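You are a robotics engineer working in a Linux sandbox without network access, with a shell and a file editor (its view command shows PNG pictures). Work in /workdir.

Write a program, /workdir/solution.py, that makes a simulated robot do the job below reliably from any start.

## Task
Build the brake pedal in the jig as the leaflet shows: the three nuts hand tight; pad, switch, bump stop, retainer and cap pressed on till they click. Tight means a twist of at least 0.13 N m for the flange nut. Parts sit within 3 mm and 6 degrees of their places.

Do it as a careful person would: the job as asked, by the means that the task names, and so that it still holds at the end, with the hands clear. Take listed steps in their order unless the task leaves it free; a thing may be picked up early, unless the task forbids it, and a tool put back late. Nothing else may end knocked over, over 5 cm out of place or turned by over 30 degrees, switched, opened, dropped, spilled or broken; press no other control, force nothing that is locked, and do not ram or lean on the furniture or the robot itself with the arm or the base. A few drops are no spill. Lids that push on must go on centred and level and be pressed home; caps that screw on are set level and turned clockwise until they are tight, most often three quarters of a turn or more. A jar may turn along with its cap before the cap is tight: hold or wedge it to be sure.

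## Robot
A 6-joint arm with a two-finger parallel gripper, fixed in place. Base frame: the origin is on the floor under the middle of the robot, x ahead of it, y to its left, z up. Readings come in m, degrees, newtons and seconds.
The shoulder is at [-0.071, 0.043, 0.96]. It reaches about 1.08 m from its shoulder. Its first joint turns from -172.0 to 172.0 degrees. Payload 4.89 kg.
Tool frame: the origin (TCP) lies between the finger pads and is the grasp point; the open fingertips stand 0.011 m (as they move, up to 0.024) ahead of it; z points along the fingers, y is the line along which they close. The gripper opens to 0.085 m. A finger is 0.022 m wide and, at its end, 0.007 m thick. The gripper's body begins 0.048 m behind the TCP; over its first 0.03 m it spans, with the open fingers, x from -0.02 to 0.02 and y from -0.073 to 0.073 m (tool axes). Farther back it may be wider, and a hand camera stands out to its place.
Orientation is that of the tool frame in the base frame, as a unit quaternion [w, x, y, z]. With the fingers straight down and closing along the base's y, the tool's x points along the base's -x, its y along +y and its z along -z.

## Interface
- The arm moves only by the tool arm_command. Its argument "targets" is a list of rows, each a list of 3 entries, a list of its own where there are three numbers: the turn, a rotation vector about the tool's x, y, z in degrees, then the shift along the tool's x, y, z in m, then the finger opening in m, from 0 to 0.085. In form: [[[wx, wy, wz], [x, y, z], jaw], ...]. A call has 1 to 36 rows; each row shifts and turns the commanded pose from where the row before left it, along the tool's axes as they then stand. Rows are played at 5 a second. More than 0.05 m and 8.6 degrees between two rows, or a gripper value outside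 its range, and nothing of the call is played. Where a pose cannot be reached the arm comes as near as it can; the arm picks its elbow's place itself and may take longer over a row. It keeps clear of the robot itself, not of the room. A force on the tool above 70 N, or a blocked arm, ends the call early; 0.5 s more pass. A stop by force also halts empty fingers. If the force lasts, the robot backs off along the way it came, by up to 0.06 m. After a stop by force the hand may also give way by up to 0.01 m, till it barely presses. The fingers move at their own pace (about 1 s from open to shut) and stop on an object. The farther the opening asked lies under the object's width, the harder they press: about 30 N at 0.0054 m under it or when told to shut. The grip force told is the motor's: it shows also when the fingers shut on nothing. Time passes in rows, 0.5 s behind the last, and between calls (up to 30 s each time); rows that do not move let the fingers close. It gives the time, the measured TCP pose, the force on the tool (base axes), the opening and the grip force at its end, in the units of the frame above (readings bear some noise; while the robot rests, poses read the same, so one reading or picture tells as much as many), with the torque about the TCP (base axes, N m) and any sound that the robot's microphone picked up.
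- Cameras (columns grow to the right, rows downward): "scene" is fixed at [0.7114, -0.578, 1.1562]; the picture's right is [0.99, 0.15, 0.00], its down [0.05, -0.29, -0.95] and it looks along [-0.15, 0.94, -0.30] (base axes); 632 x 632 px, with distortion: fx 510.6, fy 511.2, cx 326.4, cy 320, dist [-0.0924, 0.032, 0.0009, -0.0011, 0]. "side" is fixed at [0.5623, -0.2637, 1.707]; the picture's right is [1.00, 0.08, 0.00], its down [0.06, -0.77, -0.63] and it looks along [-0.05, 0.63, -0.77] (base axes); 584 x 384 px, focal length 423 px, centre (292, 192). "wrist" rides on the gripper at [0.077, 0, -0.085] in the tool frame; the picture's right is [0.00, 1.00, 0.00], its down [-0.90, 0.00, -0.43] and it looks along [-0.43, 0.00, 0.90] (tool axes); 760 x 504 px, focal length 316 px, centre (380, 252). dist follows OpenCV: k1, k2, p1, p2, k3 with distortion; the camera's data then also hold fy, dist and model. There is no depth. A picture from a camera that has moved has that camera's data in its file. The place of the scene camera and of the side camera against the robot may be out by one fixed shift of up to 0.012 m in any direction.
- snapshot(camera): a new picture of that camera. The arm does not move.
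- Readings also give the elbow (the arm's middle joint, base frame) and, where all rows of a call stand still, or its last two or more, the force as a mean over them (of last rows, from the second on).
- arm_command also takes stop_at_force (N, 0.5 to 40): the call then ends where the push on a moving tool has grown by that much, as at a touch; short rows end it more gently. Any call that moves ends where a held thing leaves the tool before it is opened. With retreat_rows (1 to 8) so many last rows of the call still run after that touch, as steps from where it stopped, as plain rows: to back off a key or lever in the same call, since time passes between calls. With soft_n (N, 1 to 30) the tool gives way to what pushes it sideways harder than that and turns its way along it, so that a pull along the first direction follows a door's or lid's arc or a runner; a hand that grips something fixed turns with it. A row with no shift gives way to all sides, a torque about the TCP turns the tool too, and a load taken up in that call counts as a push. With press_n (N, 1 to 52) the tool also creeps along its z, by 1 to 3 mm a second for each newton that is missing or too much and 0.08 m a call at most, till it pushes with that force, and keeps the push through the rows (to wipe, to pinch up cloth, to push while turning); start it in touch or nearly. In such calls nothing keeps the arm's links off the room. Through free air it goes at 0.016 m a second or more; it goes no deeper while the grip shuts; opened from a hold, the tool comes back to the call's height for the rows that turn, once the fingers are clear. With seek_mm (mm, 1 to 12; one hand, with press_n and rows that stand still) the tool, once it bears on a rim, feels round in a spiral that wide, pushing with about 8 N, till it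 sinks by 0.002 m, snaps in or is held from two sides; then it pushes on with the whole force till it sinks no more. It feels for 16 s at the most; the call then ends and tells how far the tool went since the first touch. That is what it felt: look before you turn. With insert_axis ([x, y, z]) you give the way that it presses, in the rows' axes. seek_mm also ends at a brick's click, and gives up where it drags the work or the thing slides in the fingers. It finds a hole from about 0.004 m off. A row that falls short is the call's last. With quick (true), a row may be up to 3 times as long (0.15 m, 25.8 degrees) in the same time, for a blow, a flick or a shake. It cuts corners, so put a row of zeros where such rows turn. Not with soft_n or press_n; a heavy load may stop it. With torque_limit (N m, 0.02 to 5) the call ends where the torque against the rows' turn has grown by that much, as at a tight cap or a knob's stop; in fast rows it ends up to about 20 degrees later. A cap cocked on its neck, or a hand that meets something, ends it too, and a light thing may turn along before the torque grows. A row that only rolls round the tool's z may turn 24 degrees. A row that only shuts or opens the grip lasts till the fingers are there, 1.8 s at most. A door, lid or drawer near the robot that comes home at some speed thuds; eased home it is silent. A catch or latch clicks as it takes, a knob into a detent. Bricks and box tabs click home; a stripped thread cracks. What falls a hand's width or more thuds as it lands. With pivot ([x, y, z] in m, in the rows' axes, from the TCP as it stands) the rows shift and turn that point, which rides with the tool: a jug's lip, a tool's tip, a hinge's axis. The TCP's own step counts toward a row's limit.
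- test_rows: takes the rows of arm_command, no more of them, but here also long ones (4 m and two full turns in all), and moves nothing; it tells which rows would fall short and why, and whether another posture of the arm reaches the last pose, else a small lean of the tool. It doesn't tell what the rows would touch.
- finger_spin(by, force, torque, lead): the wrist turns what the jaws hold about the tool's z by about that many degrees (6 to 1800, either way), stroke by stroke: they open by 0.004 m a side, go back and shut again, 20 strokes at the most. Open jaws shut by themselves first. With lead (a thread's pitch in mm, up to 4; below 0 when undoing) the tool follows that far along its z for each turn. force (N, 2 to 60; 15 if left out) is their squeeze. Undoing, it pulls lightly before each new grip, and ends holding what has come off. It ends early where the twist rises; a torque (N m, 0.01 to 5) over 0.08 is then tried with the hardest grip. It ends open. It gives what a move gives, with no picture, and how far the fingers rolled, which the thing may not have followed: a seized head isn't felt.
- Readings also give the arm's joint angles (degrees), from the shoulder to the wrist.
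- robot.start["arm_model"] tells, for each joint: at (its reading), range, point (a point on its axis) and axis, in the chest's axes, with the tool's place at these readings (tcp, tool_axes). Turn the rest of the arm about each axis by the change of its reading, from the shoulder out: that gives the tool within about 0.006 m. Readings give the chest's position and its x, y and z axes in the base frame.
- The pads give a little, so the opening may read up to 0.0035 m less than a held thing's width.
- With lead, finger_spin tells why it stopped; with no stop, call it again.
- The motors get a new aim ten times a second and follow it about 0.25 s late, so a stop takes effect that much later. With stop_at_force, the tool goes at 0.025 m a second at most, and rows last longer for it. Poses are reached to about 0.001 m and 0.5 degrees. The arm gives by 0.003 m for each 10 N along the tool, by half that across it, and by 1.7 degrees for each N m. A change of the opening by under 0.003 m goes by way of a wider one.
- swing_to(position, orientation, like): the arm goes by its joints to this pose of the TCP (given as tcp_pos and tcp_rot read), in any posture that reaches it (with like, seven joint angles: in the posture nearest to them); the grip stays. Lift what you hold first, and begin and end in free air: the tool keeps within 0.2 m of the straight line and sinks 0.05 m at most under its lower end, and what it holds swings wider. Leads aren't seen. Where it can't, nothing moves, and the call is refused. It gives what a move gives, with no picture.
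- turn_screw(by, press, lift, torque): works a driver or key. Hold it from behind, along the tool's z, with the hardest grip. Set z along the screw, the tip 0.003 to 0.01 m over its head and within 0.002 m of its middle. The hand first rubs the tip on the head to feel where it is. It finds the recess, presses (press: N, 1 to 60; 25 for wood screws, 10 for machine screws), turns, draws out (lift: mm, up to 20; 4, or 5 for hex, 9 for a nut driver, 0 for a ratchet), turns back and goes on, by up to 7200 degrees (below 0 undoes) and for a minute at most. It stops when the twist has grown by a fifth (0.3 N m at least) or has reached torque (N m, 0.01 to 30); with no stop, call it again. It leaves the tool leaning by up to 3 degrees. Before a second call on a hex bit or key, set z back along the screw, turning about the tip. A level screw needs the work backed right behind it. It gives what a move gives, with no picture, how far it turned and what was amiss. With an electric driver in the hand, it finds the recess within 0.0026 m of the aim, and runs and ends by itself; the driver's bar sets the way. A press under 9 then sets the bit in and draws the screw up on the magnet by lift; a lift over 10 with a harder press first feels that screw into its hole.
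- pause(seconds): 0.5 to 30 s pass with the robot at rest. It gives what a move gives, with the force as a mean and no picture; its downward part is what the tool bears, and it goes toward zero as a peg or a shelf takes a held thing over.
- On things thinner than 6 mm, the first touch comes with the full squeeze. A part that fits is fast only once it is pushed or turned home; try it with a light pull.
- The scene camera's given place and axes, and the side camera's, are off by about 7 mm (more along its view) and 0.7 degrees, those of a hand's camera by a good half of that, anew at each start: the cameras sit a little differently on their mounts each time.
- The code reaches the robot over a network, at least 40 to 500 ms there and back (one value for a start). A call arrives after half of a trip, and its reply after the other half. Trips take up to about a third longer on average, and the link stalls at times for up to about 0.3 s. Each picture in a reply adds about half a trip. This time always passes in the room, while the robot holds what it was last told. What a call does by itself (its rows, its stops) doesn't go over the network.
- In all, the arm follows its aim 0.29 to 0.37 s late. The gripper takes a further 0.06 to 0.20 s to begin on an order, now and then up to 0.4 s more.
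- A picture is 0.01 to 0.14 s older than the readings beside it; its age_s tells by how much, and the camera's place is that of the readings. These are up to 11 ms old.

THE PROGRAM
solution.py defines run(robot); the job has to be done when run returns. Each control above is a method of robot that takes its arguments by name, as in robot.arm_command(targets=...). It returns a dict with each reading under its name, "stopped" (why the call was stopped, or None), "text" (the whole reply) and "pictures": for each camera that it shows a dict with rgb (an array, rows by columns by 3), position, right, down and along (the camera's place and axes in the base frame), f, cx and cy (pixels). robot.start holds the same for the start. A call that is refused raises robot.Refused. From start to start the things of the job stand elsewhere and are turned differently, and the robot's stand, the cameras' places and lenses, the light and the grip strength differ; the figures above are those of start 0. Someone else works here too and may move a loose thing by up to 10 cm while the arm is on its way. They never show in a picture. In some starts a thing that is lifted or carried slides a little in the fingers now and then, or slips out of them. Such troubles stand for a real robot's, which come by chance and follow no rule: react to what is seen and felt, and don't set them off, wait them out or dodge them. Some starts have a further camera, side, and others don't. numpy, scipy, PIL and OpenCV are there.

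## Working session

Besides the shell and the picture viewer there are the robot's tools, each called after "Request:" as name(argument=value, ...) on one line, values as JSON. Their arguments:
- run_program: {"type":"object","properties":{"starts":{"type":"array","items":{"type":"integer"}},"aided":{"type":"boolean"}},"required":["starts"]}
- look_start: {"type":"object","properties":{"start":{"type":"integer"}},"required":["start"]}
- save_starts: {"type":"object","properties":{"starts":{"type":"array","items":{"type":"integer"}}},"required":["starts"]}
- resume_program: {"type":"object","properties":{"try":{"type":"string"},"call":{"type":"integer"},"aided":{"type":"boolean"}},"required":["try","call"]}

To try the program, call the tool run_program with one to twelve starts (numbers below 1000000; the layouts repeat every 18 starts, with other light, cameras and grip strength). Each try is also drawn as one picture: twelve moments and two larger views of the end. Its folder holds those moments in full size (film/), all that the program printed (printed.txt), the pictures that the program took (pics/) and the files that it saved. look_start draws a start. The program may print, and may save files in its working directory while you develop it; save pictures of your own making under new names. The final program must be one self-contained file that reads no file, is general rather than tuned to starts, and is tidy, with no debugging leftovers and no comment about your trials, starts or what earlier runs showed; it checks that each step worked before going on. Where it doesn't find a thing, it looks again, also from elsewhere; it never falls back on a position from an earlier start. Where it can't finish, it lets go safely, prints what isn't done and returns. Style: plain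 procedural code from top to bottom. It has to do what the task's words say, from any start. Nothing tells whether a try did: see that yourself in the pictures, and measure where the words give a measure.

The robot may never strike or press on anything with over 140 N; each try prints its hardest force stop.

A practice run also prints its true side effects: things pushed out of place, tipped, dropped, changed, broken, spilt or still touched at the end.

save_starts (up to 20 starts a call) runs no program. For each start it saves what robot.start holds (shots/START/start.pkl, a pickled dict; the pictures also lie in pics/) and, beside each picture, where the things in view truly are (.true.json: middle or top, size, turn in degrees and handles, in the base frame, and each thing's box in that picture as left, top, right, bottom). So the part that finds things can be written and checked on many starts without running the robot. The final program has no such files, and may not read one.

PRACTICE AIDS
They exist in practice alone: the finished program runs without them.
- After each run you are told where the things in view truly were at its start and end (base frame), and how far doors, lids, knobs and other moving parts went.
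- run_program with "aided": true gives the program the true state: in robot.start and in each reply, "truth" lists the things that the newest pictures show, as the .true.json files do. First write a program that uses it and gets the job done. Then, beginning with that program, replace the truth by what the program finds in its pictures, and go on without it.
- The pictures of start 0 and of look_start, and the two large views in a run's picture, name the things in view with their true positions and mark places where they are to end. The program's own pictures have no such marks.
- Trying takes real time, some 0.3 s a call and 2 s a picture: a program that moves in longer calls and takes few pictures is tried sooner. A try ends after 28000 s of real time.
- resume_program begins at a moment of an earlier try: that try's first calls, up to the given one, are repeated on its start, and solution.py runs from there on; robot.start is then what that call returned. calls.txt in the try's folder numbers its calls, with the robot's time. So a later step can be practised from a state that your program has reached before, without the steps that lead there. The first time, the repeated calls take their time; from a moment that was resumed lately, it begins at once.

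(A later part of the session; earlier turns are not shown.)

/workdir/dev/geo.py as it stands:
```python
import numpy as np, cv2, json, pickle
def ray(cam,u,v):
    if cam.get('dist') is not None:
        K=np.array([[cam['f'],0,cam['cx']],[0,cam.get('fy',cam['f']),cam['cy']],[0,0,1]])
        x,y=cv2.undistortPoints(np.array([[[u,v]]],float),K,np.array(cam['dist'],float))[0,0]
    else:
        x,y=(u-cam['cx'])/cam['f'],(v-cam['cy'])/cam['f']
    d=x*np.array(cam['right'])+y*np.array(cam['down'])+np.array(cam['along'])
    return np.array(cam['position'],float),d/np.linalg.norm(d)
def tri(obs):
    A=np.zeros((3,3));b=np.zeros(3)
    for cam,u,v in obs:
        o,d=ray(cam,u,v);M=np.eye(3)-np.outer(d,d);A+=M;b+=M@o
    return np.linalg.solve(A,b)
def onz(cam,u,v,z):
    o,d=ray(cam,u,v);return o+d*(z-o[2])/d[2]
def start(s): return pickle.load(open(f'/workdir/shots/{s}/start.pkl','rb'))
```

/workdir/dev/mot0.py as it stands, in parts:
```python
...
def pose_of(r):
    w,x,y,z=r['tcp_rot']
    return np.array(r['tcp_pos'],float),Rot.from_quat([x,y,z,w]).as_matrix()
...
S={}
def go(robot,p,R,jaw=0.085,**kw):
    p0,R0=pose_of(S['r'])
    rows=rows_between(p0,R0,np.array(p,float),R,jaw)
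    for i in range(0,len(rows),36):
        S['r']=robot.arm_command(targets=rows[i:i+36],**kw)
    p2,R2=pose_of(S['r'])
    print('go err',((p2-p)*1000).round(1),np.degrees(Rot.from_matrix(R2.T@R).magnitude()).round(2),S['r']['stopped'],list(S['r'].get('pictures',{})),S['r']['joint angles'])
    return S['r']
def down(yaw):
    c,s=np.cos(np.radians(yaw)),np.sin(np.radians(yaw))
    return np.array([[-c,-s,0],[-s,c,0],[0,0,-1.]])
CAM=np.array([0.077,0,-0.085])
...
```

View /workdir/m.png

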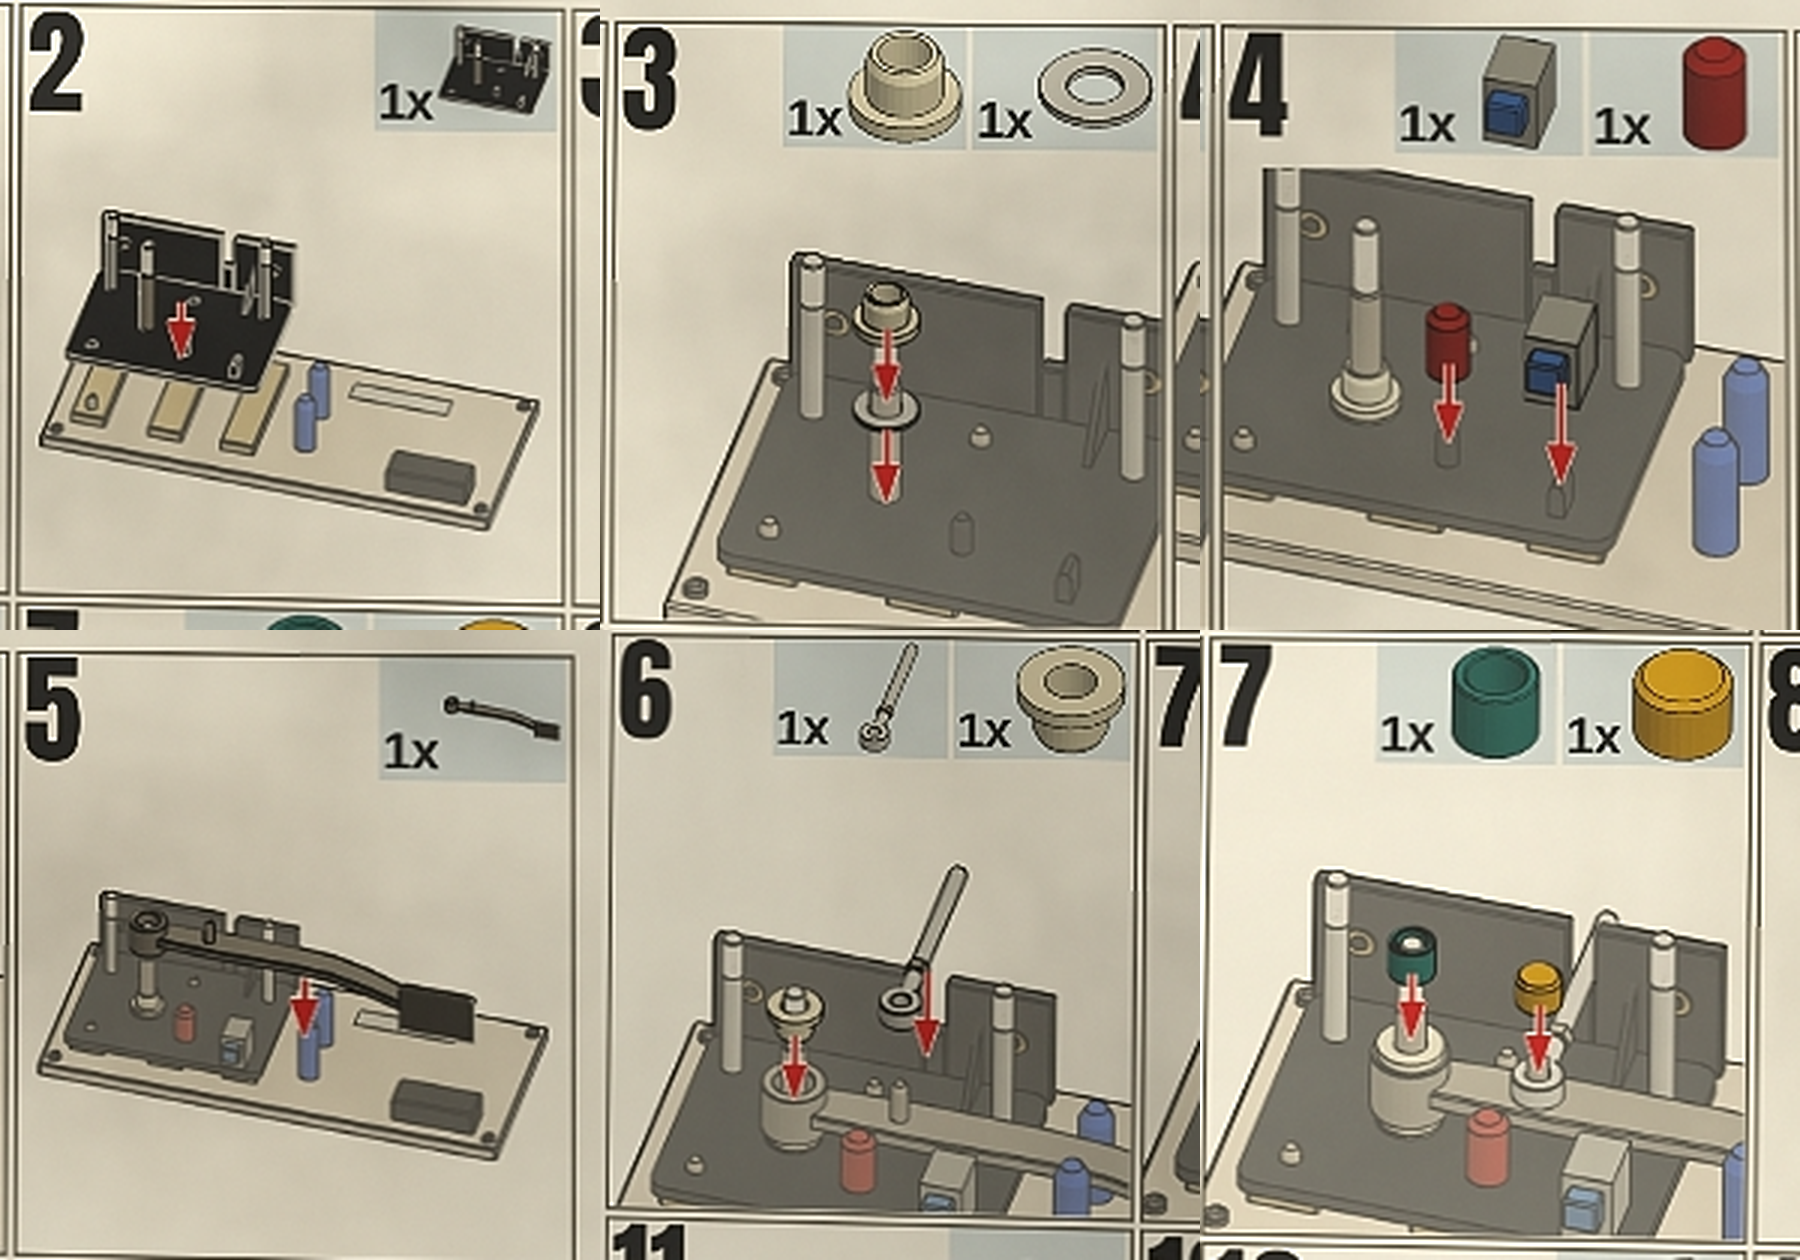

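View /workdir/m2.png

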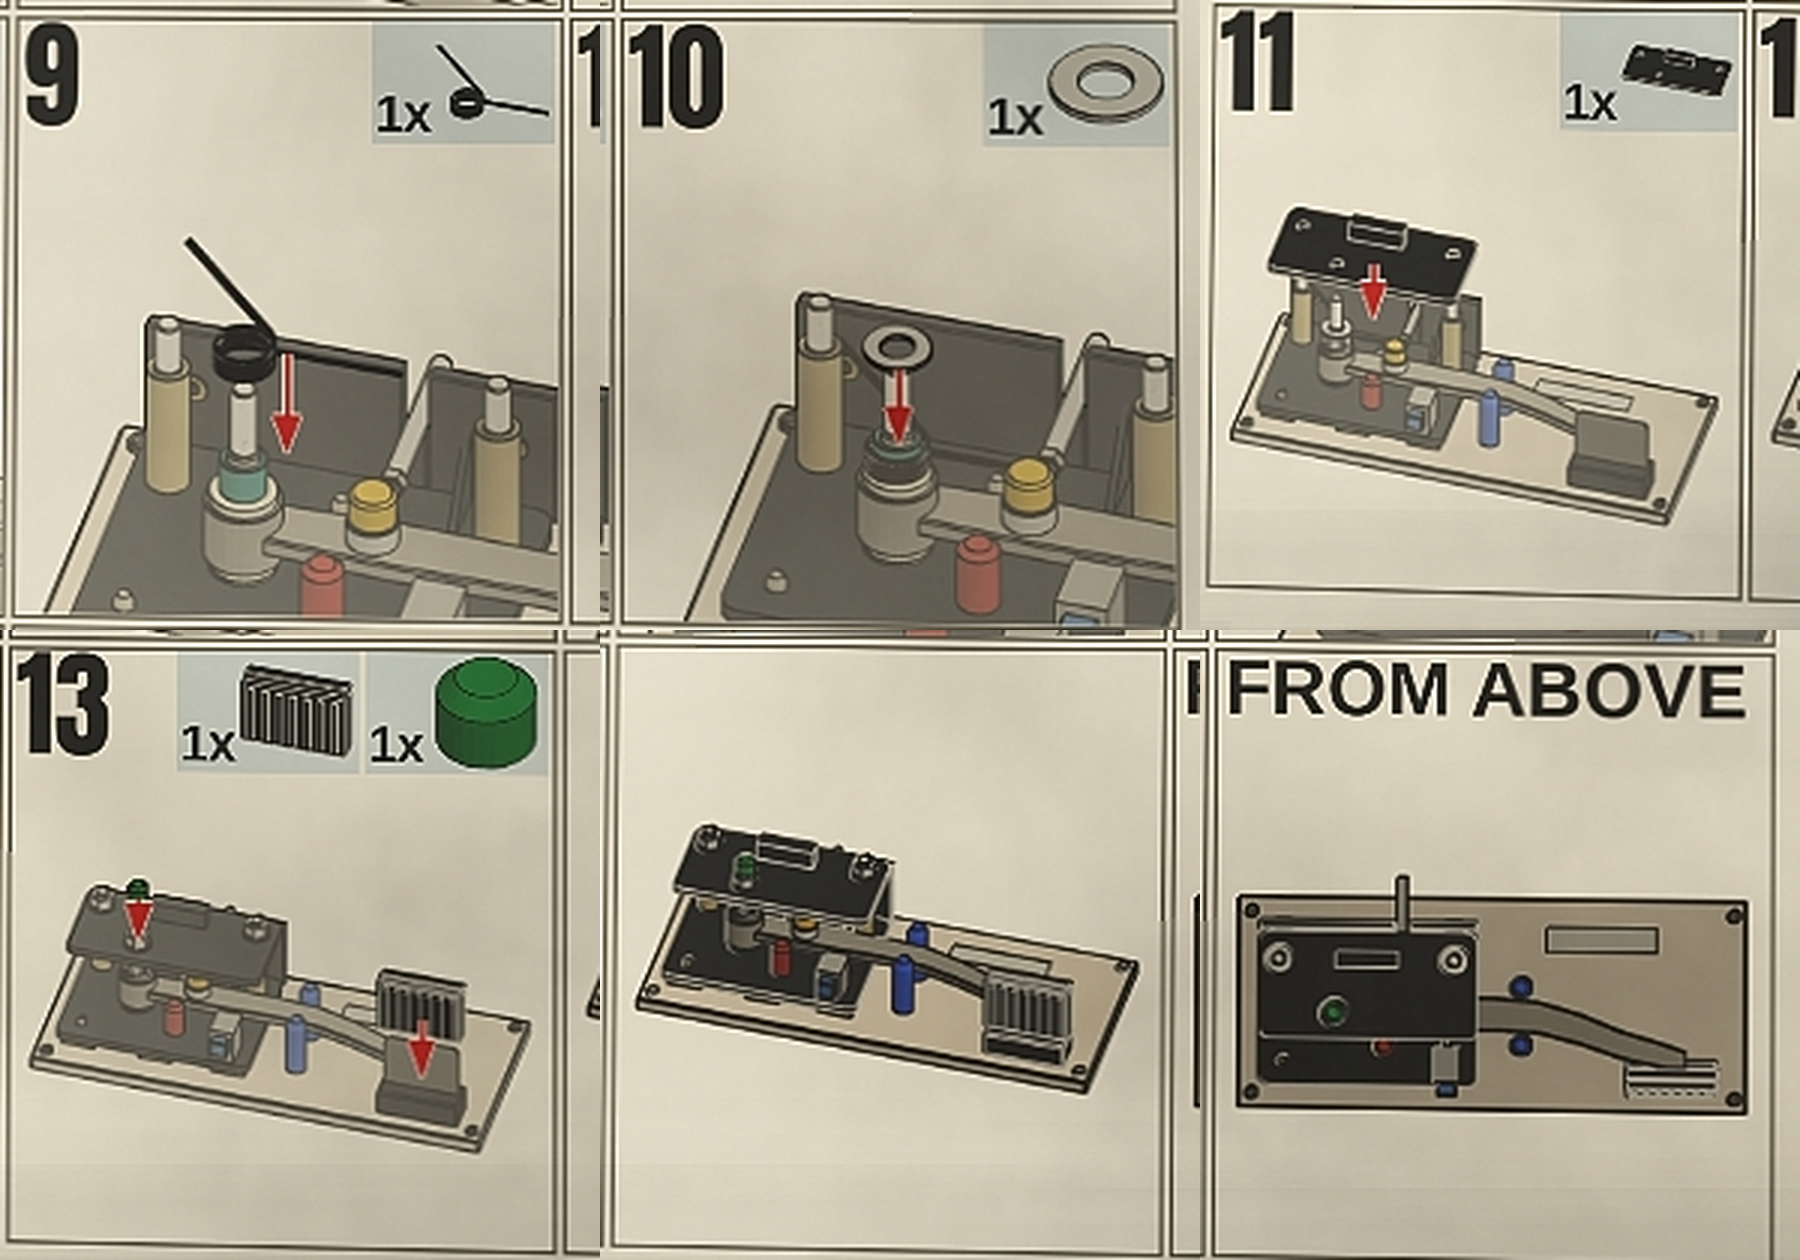

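```bash
cd /workdir/dev
python3 -c "
from geo import *
from mot0 import *
for s in range(18):
    d=start(s);p,R=pose_of(d);c=d['pictures']['wrist']
    print(s,(R.T@(c['position']-p)*1000).round(1),(R.T@c['along']).round(4),(R.T@c['right']).round(4), (np.array(d['arm_model']['tcp'])+[0,0,.96]-p).round(4)*1000)
"
cat mot0.py > ../solution.py; cat >> ../solution.py <<'EOF'
def look(robot,name,tgt,az,el_from_vert,dist,roll=0):
    # camera at azimuth az seen from tgt; tool leans so that the target is at image row ~150
    a=np.radians(az);e=np.radians(el_from_vert)
    d=np.array([np.cos(a)*np.sin(e),np.sin(a)*np.sin(e),np.cos(e)])
    c=np.array(tgt)+d*dist
    R=down(az+180)@Rot.from_euler('y',-(el_from_vert-roll),degrees=True).as_matrix()
    p=c-R@CAM
    cur,_=pose_of(S['r'])
    go(robot,p,R)
    r=robot.pause(seconds=0.5);S['r']=r
    s=robot.snapshot(camera='wrist')
    pickle.dump((r,s['pictures']['wrist']),open(name+'.pkl','wb'))
def run(robot):
    S['r']=robot.start
    T=[('jigA',(0.39,0.52,0.77),0.19),('jigB',(0.46,0.42,0.77),0.19),('jigC',(0.51,0.35,0.76),0.19),('pad',(0.65,0.31,0.76),0.18),('small',(0.59,0.2,0.75),0.17),('spring',(0.796,0.176,0.75),0.15),('sp',(0.61,0.05,0.76),0.18),('wash',(0.52,0.14,0.75),0.17),
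       ('armB',(0.41,0.30,0.76),0.17),('armA',(0.26,0.44,0.76),0.17),('rod',(0.074,0.56,0.745),0.15),('cover',(0.09,0.663,0.75),0.17),('hous',(0.347,0.691,0.78),0.2)]
    for name,t,d in T:
        b=np.degrees(np.arctan2(t[1],t[0]))+180
        for k,(az,el,ro) in enumerate([(b,2,2),(b-80,30,20),(b,45,20),(b+80,30,20)]):
            look(robot,f'{name}_{k}',t,az,el,d,ro)
        p,R=pose_of(S['r']);go(robot,p+[0,0,0.06],down(b-180+40))
EOF
```

```text
0 [ 75.9  -0.3 -84.1] [-4.300e-01  2.000e-04  9.028e-01] [-1.3e-03  1.0e+00 -9.0e-04] [-0.2 -0.1 -0.1]
1 [ 75.9   1.  -84.1] [-4.307e-01 -5.000e-04  9.025e-01] [-4.e-04  1.e+00  4.e-04] [0.  0.  0.1]
2 [ 75.8  -0.1 -84.4] [-0.4307  0.      0.9025] [-6.e-04  1.e+00 -3.e-04] [0.1 0.  0.2]
3 [ 77.4   0.9 -84.4] [-0.4293  0.0025  0.9032] [ 0.0014  1.     -0.0021] [0.  0.3 0.2]
4 [ 76.5   0.9 -84.5] [-0.4309 -0.0012  0.9024] [2.0e-04 1.0e+00 1.3e-03] [0.  0.1 0.2]
5 [ 77.2   0.4 -84.3] [-4.311e-01 -4.000e-04  9.022e-01] [0.0013 1.     0.001 ] [ 0.1 -0.2 -0.2]
6 [ 75.8  -0.6 -84. ] [-4.304e-01 -5.000e-04  9.026e-01] [-5.e-04  1.e+00  3.e-04] [ 0.   0.1 -0.2]
7 [ 75.8   0.8 -84.2] [-0.4302 -0.0016  0.9028] [-1.9e-03  1.0e+00  9.0e-04] [0.1 0.  0.1]
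8 [ 77.1   1.2 -84.2] [-4.297e-01 -3.000e-04  9.030e-01] [1.e-04 1.e+00 4.e-04] [0.  0.  0.1]
9 [ 78.1   0.2 -84. ] [-4.302e-01  5.000e-04  9.027e-01] [1.2e-03 1.0e+00 1.0e-04] [ 0.   0.1 -0.1]
10 [ 77.5  -0.8 -84.2] [-0.4295  0.      0.9031] [1.3e-03 1.0e+00 6.0e-04] [0.  0.  0.1]
11 [ 77.7   0.4 -84.3] [-4.305e-01  6.000e-04  9.026e-01] [ 1.1e-03  1.0e+00 -2.0e-04] [ 0.   0.  -0.1]
12 [ 75.9  -0.4 -84.2] [-4.308e-01  3.000e-04  9.025e-01] [-8.e-04  1.e+00 -6.e-04] [ 0.   0.  -0.1]
13 [ 76.9   0.9 -84.3] [-4.302e-01 -4.000e-04  9.027e-01] [4.e-04 1.e+00 8.e-04] [-0.1 -0.1  0. ]
14 [ 76.1  -0.3 -84. ] [-4.307e-01 -1.000e-04  9.025e-01] [1.2e-03 1.0e+00 6.0e-04] [ 0.   0.  -0.1]
15 [ 76.   -0.3 -84.3] [-4.291e-01  2.000e-04  9.033e-01] [-3.e-04  1.e+00 -5.e-04] [ 0.  -0.2  0. ]
16 [ 77.4  -0.5 -84.2] [-0.4307  0.      0.9025] [1.e-03 1.e+00 5.e-04] [-0.1  0.   0.1]
17 [ 76.5   1.1 -84. ] [-4.311e-01  2.000e-04  9.023e-01] [-0.0019  1.     -0.0011] [0.2 0.  0. ]
```

Request:
run_program(starts=[4])

```text
start 4: the program ran to its end; ended at 267 s after 169 calls; force stops 0; side effects: none; picture: runs/004_start4/film.png
truly, at the start (base frame, m): pedal housing middle [0.347, 0.691, 0.786], turned -172.0 degrees; bare pedal arm middle [0.327, 0.377, 0.763], turned -37.0 degrees; thrust washer middle [0.506, 0.159, 0.753], turned -43.0 degrees; flanged bush middle [0.613, 0.032, 0.748], turned 121.0 degrees; spacer tube middle [0.507, 0.063, 0.768], turned 125.0 degrees; thrust washer middle [0.542, 0.116, 0.753], turned -31.0 degrees; flanged bush middle [0.589, 0.171, 0.748], turned -75.0 degrees; spacer tube middle [0.638, 0.066, 0.768], turned -60.0 degrees; push rod middle [0.074, 0.56, 0.745], turned -134.0 degrees; spring sleeve middle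 [0.594, 0.247, 0.748], turned -72.0 degrees; return spring middle [0.796, 0.176, 0.747], turned -146.0 degrees; housing cover middle [0.09, 0.663, 0.751], turned -53.0 degrees; ribbed pad middle [0.625, 0.292, 0.765], turned 137.0 degrees; rod retainer middle [0.526, 0.2, 0.746], turned -79.0 degrees; bump stop middle [0.617, 0.218, 0.754], turned -135.0 degrees; stop lamp switch middle [0.675, 0.347, 0.755], turned 80.0 degrees
truly, at the end (base frame, m): pedal housing middle [0.347, 0.691, 0.786], turned -172.0 degrees; bare pedal arm middle [0.327, 0.377, 0.763], turned -37.0 degrees; thrust washer middle [0.506, 0.159, 0.753], turned -43.0 degrees; flanged bush middle [0.613, 0.032, 0.748], turned 121.0 degrees; spacer tube middle [0.507, 0.063, 0.768], turned 125.0 degrees; thrust washer middle [0.542, 0.116, 0.753], turned -31.0 degrees; flanged bush middle [0.589, 0.171, 0.748], turned -75.0 degrees; spacer tube middle [0.638, 0.066, 0.768], turned -60.0 degrees; push rod middle [0.074, 0.56, 0.745], turned -134.0 degrees; spring sleeve middle [0.594, 0.247, 0.748], turned -72.0 degrees; return spring middle [0.804, 0.258, 0.747], turned -135.0 degrees; housing cover middle [0.09, 0.663, 0.751], turned -53.0 degrees; ribbed pad middle [0.625, 0.292, 0.765], turned 137.0 degrees; rod retainer middle [0.526, 0.2, 0.746], turned -79.0 degrees; bump stop middle [0.617, 0.218, 0.754], turned -135.0 degrees; stop lamp switch middle [0.675, 0.347, 0.755], turned 80.0 degrees
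o err [-0.4 -0.4  0.6] 0.17 None [] [-8.8, 15.4, 0.0, 109.1, 124.6, 90.1, -53.4]
go err [-1.6  0.2  0.1] 0.19 None [] [2.7, 21.7, 0.0, 113.5, 135.4, 90.0, -12.5]
go err [ 2.   1.3 -0.7] 0.11 None [] [5.1, 16.3, 0.0, 125.8, 145.7, 99.4, 69.7]
go err [ 0.7 -0.8  0.3] 0.3 None [] [-4.0, 14.6, 0.0, 144.4, 182.7, 82.3, -17.6]
go err [-0.6  0.1 -0.3] 0.19 None [] [-3.8, 14.6, 0.0, 126.2, 139.3, 80.1, -99.1]
go err [0.4 0.1 0.2] 0.38 None [] [1.5, 8.4, 0.0, 121.6, 130.0, 90.1, -53.3]
go err [-0.9 -0.1  0.1] 0.43 None [] [25.3, 18.6, 0.0, 116.1, 134.6, 89.8, -11.2]
go err [0.1 0.5 0.1] 0.45 None [] [28.3, 12.7, 0.0, 128.2, 143.8, 99.8, 72.2]
go err [-0.7  0.4  0.6] 0.31 None [] [19.1, 10.6, 0.0, 147.3, 182.0, 82.7, -15.6]
go err [-0.   0.1 -0.5] 0.34 None [] [18.8, 10.9, 0.0, 129.1, 138.8, 79.8, -97.4]
go err [ 0.5  0.  -0.2] 0.39 None [] [24.6, 5.0, 0.0, 123.6, 128.7, 90.3, -51.9]
go err [1.  0.4 1.7] 0.32 None [] [50.6, 21.0, 0.0, 112.1, 133.0, 89.8, -8.6]
go err [-0.9 -0.4 -0.6] 0.27 None [] [53.9, 15.2, 0.0, 124.8, 142.6, 99.8, 74.0]
go err [-0.2 -0.3  0.2] 0.13 None [] [46.1, 13.0, 0.0, 143.8, 181.3, 84.3, -12.1]
go err [-0.4  0.1 -0.4] 0.27 None [] [45.1, 13.5, 0.0, 125.7, 138.4, 80.2, -94.6]
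go err [ 0.5 -0.3  0.1] 0.18 None [] [50.1, 7.9, 0.0, 120.3, 128.1, 90.0, -49.4]
go err [-0.   0.8  2. ] 0.23 None [] [75.7, 32.5, 0.0, 100.0, 132.8, 90.1, -6.7]
go err [ 1.  -0.1 -1.3] 0.14 None [] [77.2, 26.9, 0.0, 113.4, 143.0, 99.5, 74.5]
go err [-0.9 -0.6 -0.4] 0.44 None [] [73.0, 26.0, 0.0, 129.8, 180.4, 86.1, -8.1]
go err [-0.5  0.2  0.7] 0.33 None [] [72.0, 25.7, 0.0, 114.1, 139.8, 80.0, -90.8]
go err [ 0.8  0.2 -0.2] 0.28 None [] [76.4, 20.3, 0.0, 109.7, 130.3, 90.0, -45.9]
go err [-1.3  1.1 -0.2] 0.47 None [] [76.6, 42.3, 0.0, 77.9, 119.9, 90.3, -5.6]
go err [ 0.8 -0.5  0.3] 0.4 None [] [78.7, 34.8, 0.0, 94.3, 131.5, 99.5, 76.5]
go err [-0.1 -0.3  0.1] 0.37 None [] [74.5, 30.6, 0.0, 114.6, 169.8, 86.9, -7.4]
go err [-0.1  0.3 -0.1] 0.29 None [] [72.4, 33.9, 0.0, 95.4, 129.4, 79.7, -90.0]
go err [ 0.   0.  -0.7] 0.46 None [] [76.4, 30.3, 0.0, 90.1, 120.2, 90.5, -45.9]
go err [ 1.5  0.2 -0.1] 0.45 None [] [57.6, 50.5, 0.0, 53.2, 103.5, 90.0, -6.1]
go err [-2.3  0.9 -1.1] 0.36 None [] [61.2, 40.7, 0.0, 74.3, 117.3, 99.7, 78.0]
go err [0.2 0.  0.1] 0.21 None [] [55.6, 31.2, 0.0, 102.2, 158.1, 86.5, -7.0]
go err [-0.  -0.5  0.6] 0.29 None [] [53.1, 39.5, 0.0, 75.5, 114.7, 80.1, -90.4]
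go err [-0.4  0.5  0.1] 0.29 None [] [56.4, 37.4, 0.0, 69.2, 106.5, 89.9, -46.6]
```

```bash
cd /workdir/dev; cat > sv.py <<'EOF'
import pickle, numpy as np, cv2
from geo import *
from mot0 import pose_of
from PIL import Image
RUN='/workdir/runs/004_start4'
def ld(n,run=None): return pickle.load(open(f'{run or RUN}/{n}.pkl','rb'))
def mont(ims,cols,out='/workdir/m.png'):
    h=max(i.shape[0] for i in ims);w=max(i.shape[1] for i in ims)
    rows=(len(ims)+cols-1)//cols
    W=np.zeros((h*rows,w*cols,3),np.uint8)
    for k,i in enumerate(ims):
        if i.ndim==2: i=np.dstack([i]*3)
        W[(k//cols)*h:(k//cols)*h+i.shape[0],(k%cols)*w:(k%cols)*w+i.shape[1]]=i
    Image.fromarray(W).save(out)
EOF
python3 -c "
from sv import *
for n in ['jigA','spring','rod','hous']:
  for k in range(4):
    r,c=ld(f'{n}_{k}');p,R=pose_of(r)
    print(n,k,(R.T@(c['position']-p)*1000).round(1),(R.T@c['along']).round(4),(R.T@c['right']).round(4),r['clock'])
mont([ld(f'{n}_{k}')[1]['rgb'] for n in ['jigA','jigC'] for k in (0,2,3)],2)
"; head -12 ../runs/004_start4/calls.txt
```

```text
jigA 0 [ 76.    0.5 -84.3] [-0.4297 -0.002   0.903 ] [3.0e-04 1.0e+00 2.3e-03] 4.0
jigA 1 [ 77.3   1.  -84.2] [-0.4319  0.      0.9019] [-6.e-04  1.e+00 -5.e-04] 8.8
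jigA 2 [ 76.4   0.4 -83.7] [-0.43   -0.0018  0.9029] [4.0e-04 1.0e+00 2.3e-03] 13.6
jigA 3 [ 76.1  -0.7 -84.2] [-4.284e-01  9.000e-04  9.036e-01] [-0.0018  1.     -0.0018] 18.4
spring 0 [ 76.5   0.9 -84.1] [-0.4308 -0.0016  0.9024] [0.     0.9999 0.0018] 105.6
spring 1 [ 77.6   0.7 -84.5] [-4.309e-01 -4.000e-04  9.023e-01] [-1.e-04  1.e+00  3.e-04] 110.3
spring 2 [ 76.7   1.  -84.3] [-0.4299 -0.0011  0.9029] [1.0e-04 1.0e+00 1.3e-03] 115.1
spring 3 [ 76.   -0.  -84.1] [-0.4293 -0.0021  0.9031] [-0.001   1.      0.0018] 119.9
rod 0 [ 75.9   0.2 -84.4] [-0.4301 -0.0014  0.9028] [-4.0e-04  1.0e+00  1.3e-03] 208.8
rod 1 [ 76.5   0.8 -84.2] [-0.4295 -0.0013  0.903 ] [8.0e-04 1.0e+00 1.9e-03] 213.5
rod 2 [ 76.3  -0.1 -83.9] [-0.4298 -0.0013  0.9029] [-3.0e-04  1.0e+00  1.4e-03] 219.2
rod 3 [ 76.9  -0.9 -84.2] [-4.296e-01  2.000e-04  9.031e-01] [-1.1e-03  1.0e+00 -8.0e-04] 223.9
hous 0 [ 75.7   0.4 -84.1] [-0.4286 -0.001   0.9036] [3.0e-04 1.0e+00 1.2e-03] 250.3
hous 1 [ 76.6   0.9 -84.4] [-4.295e-01 -8.000e-04  9.031e-01] [1.0000e-04 1.0001e+00 1.0000e-03] 255.0
hous 2 [ 75.9   0.2 -83.9] [-0.4285 -0.0013  0.9036] [0.001  0.9999 0.0019] 259.8
hous 3 [ 76.5  -0.8 -84. ] [-0.4299 -0.001   0.903 ] [-1.e-03  1.e+00  5.e-04] 264.5
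1 2.7 s arm_command
2 4.0 s pause
3 4.3 s snapshot
4 7.5 s arm_command
5 8.8 s pause
6 9.1 s snapshot
7 12.3 s arm_command
8 13.6 s pause
9 13.8 s snapshot
10 17.1 s arm_command
11 18.4 s pause
12 18.6 s snapshot
```

View /workdir/m.png

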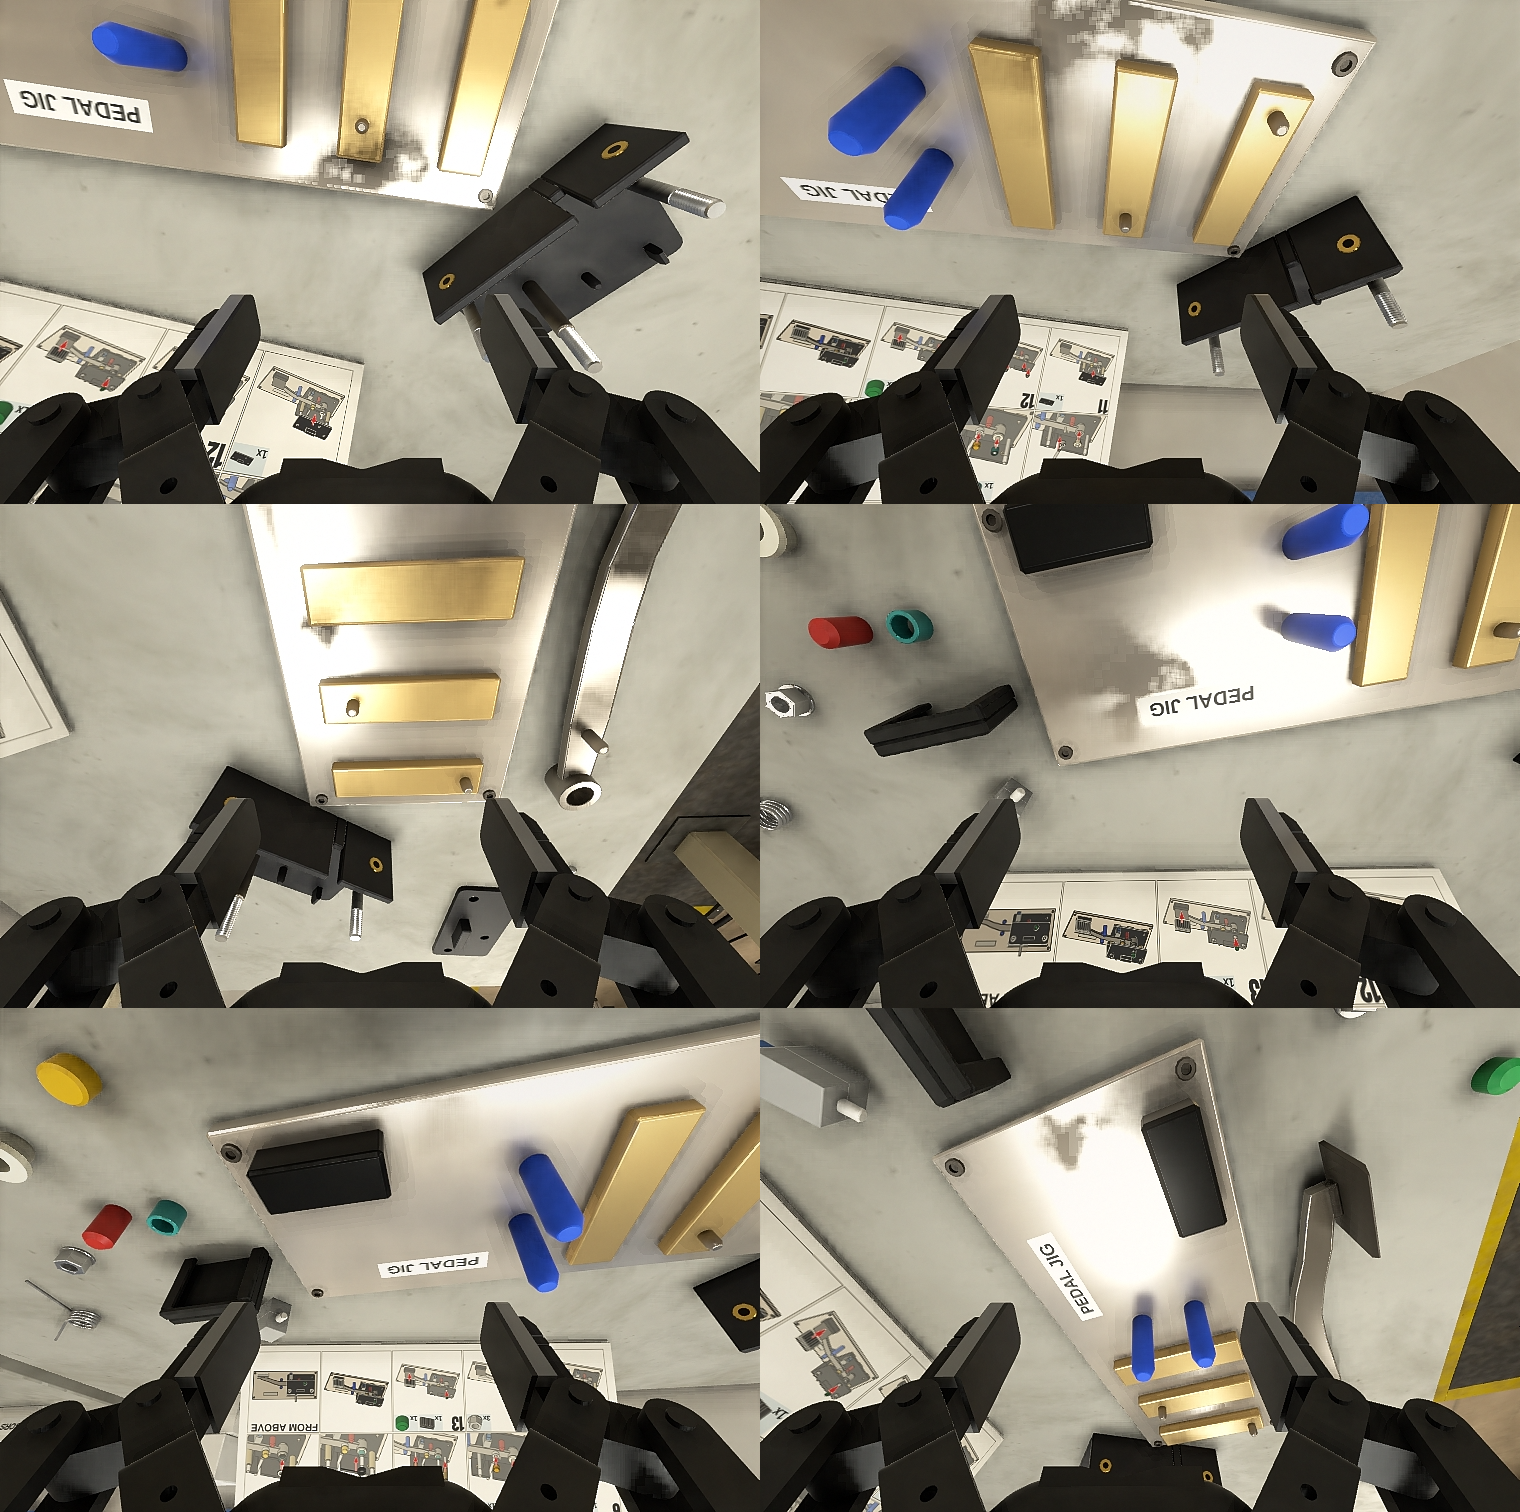

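```bash
cd /workdir/dev; cat >> sv.py <<'EOF'
def proj(c,P):
    P=np.atleast_2d(P)-c['position'];z=P@c['along']
    return np.c_[c['cx']+c['f']*(P@c['right'])/z,c['cy']+c['f']*(P@c['down'])/z]
def crop(c,P,w,h=None,s=3):
    h=h or w
    u,v=proj(c,np.array(P,float))[0]
    M=np.array([[s,0,w*s/2-u*s],[0,s,h*s/2-v*s]])
    return cv2.warpAffine(c['rgb'],M,(w*s,h*s),flags=cv2.INTER_CUBIC)
NAMES=['jigA','jigB','jigC','pad','small','spring','sp','wash','armB','armA','rod','cover','hous']
EOF
python3 -c "
from sv import *
from mot0 import CAM
for n in ['jigA','spring','rod','hous']:
  for k in range(4):
    r,c=ld(f'{n}_{k}');p,R=pose_of(r)
    print(n,k,((c['position']-p-R@CAM)*1000).round(1),end=' ')
  print()
mont([crop(ld(f'{n}_{k}')[1],P,380,280,2)[:,:] for n,P in [('hous',(0.347,0.691,0.78))] for k in range(4)]+[crop(ld(f'{n}_{k}')[1],P,380,280,2) for n,P in [('cover',(0.09,0.663,0.75))] for k in (0,2)],2)
"
```

```text
jigA 0 [ 0.2  1.1 -0.7] jigA 1 [ 0.3  0.9 -0.9] jigA 2 [ 0.3  1.1 -0.9] jigA 3 [-0.2  1.2 -0.6] 
spring 0 [ 0.3  1.  -0.9] spring 1 [ 0.5  0.8 -0.6] spring 2 [ 0.3  1.1 -0.5] spring 3 [-0.   1.2 -0.7] 
rod 0 [-0.   1.2 -0.6] rod 1 [ 0.6  0.9 -0.7] rod 2 [ 0.2  1.1 -0.7] rod 3 [ 0.   0.9 -0.7] 
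hous 0 [ 0.2  1.3 -0.9] hous 1 [ 0.7  0.7 -0.5] hous 2 [ 0.5  1.4 -0.5] hous 3 [-0.   1.1 -0.9] 
```

View /workdir/m.png

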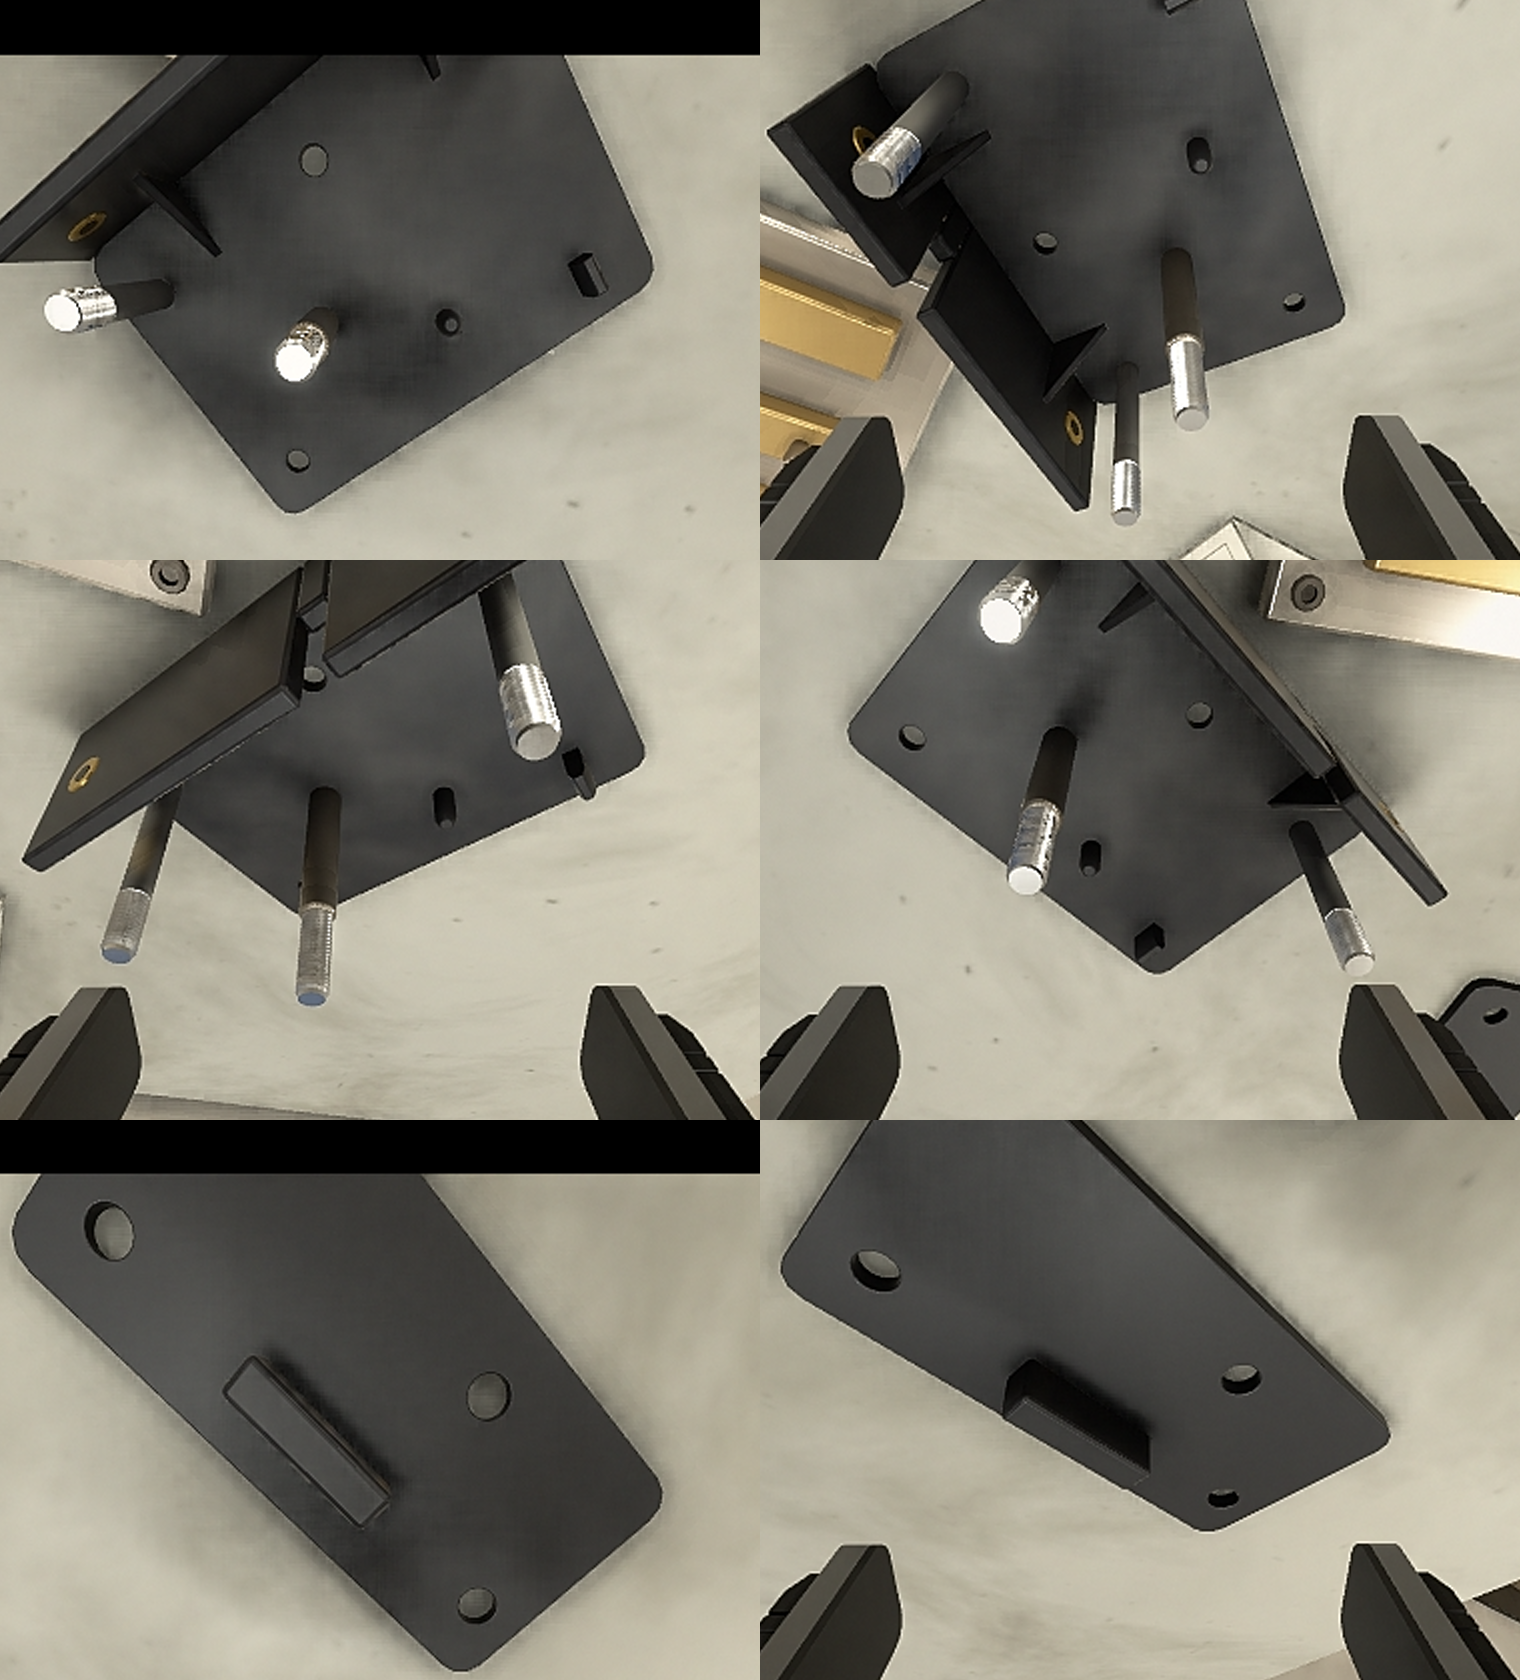

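```bash
cd /workdir/dev; python3 -c "
from sv import *
L=[]
for n,P in [('pad',(0.625,0.292,0.765)),('pad',(0.675,0.347,0.755)),('wash',(0.524,0.138,0.75))]:
  for k in range(4): L.append(crop(ld(f'{n}_{k}')[1],P,150,150,3))
mont(L,4)
L=[]
for n,P in [('armB',(0.42,0.30,0.76)),('armA',(0.24,0.46,0.755)),('rod',(0.074,0.56,0.745))]:
  for k in range(4): L.append(crop(ld(f'{n}_{k}')[1],P,225,225,2))
mont(L,4,'/workdir/m2.png')
"
```

```text
(no output)
```

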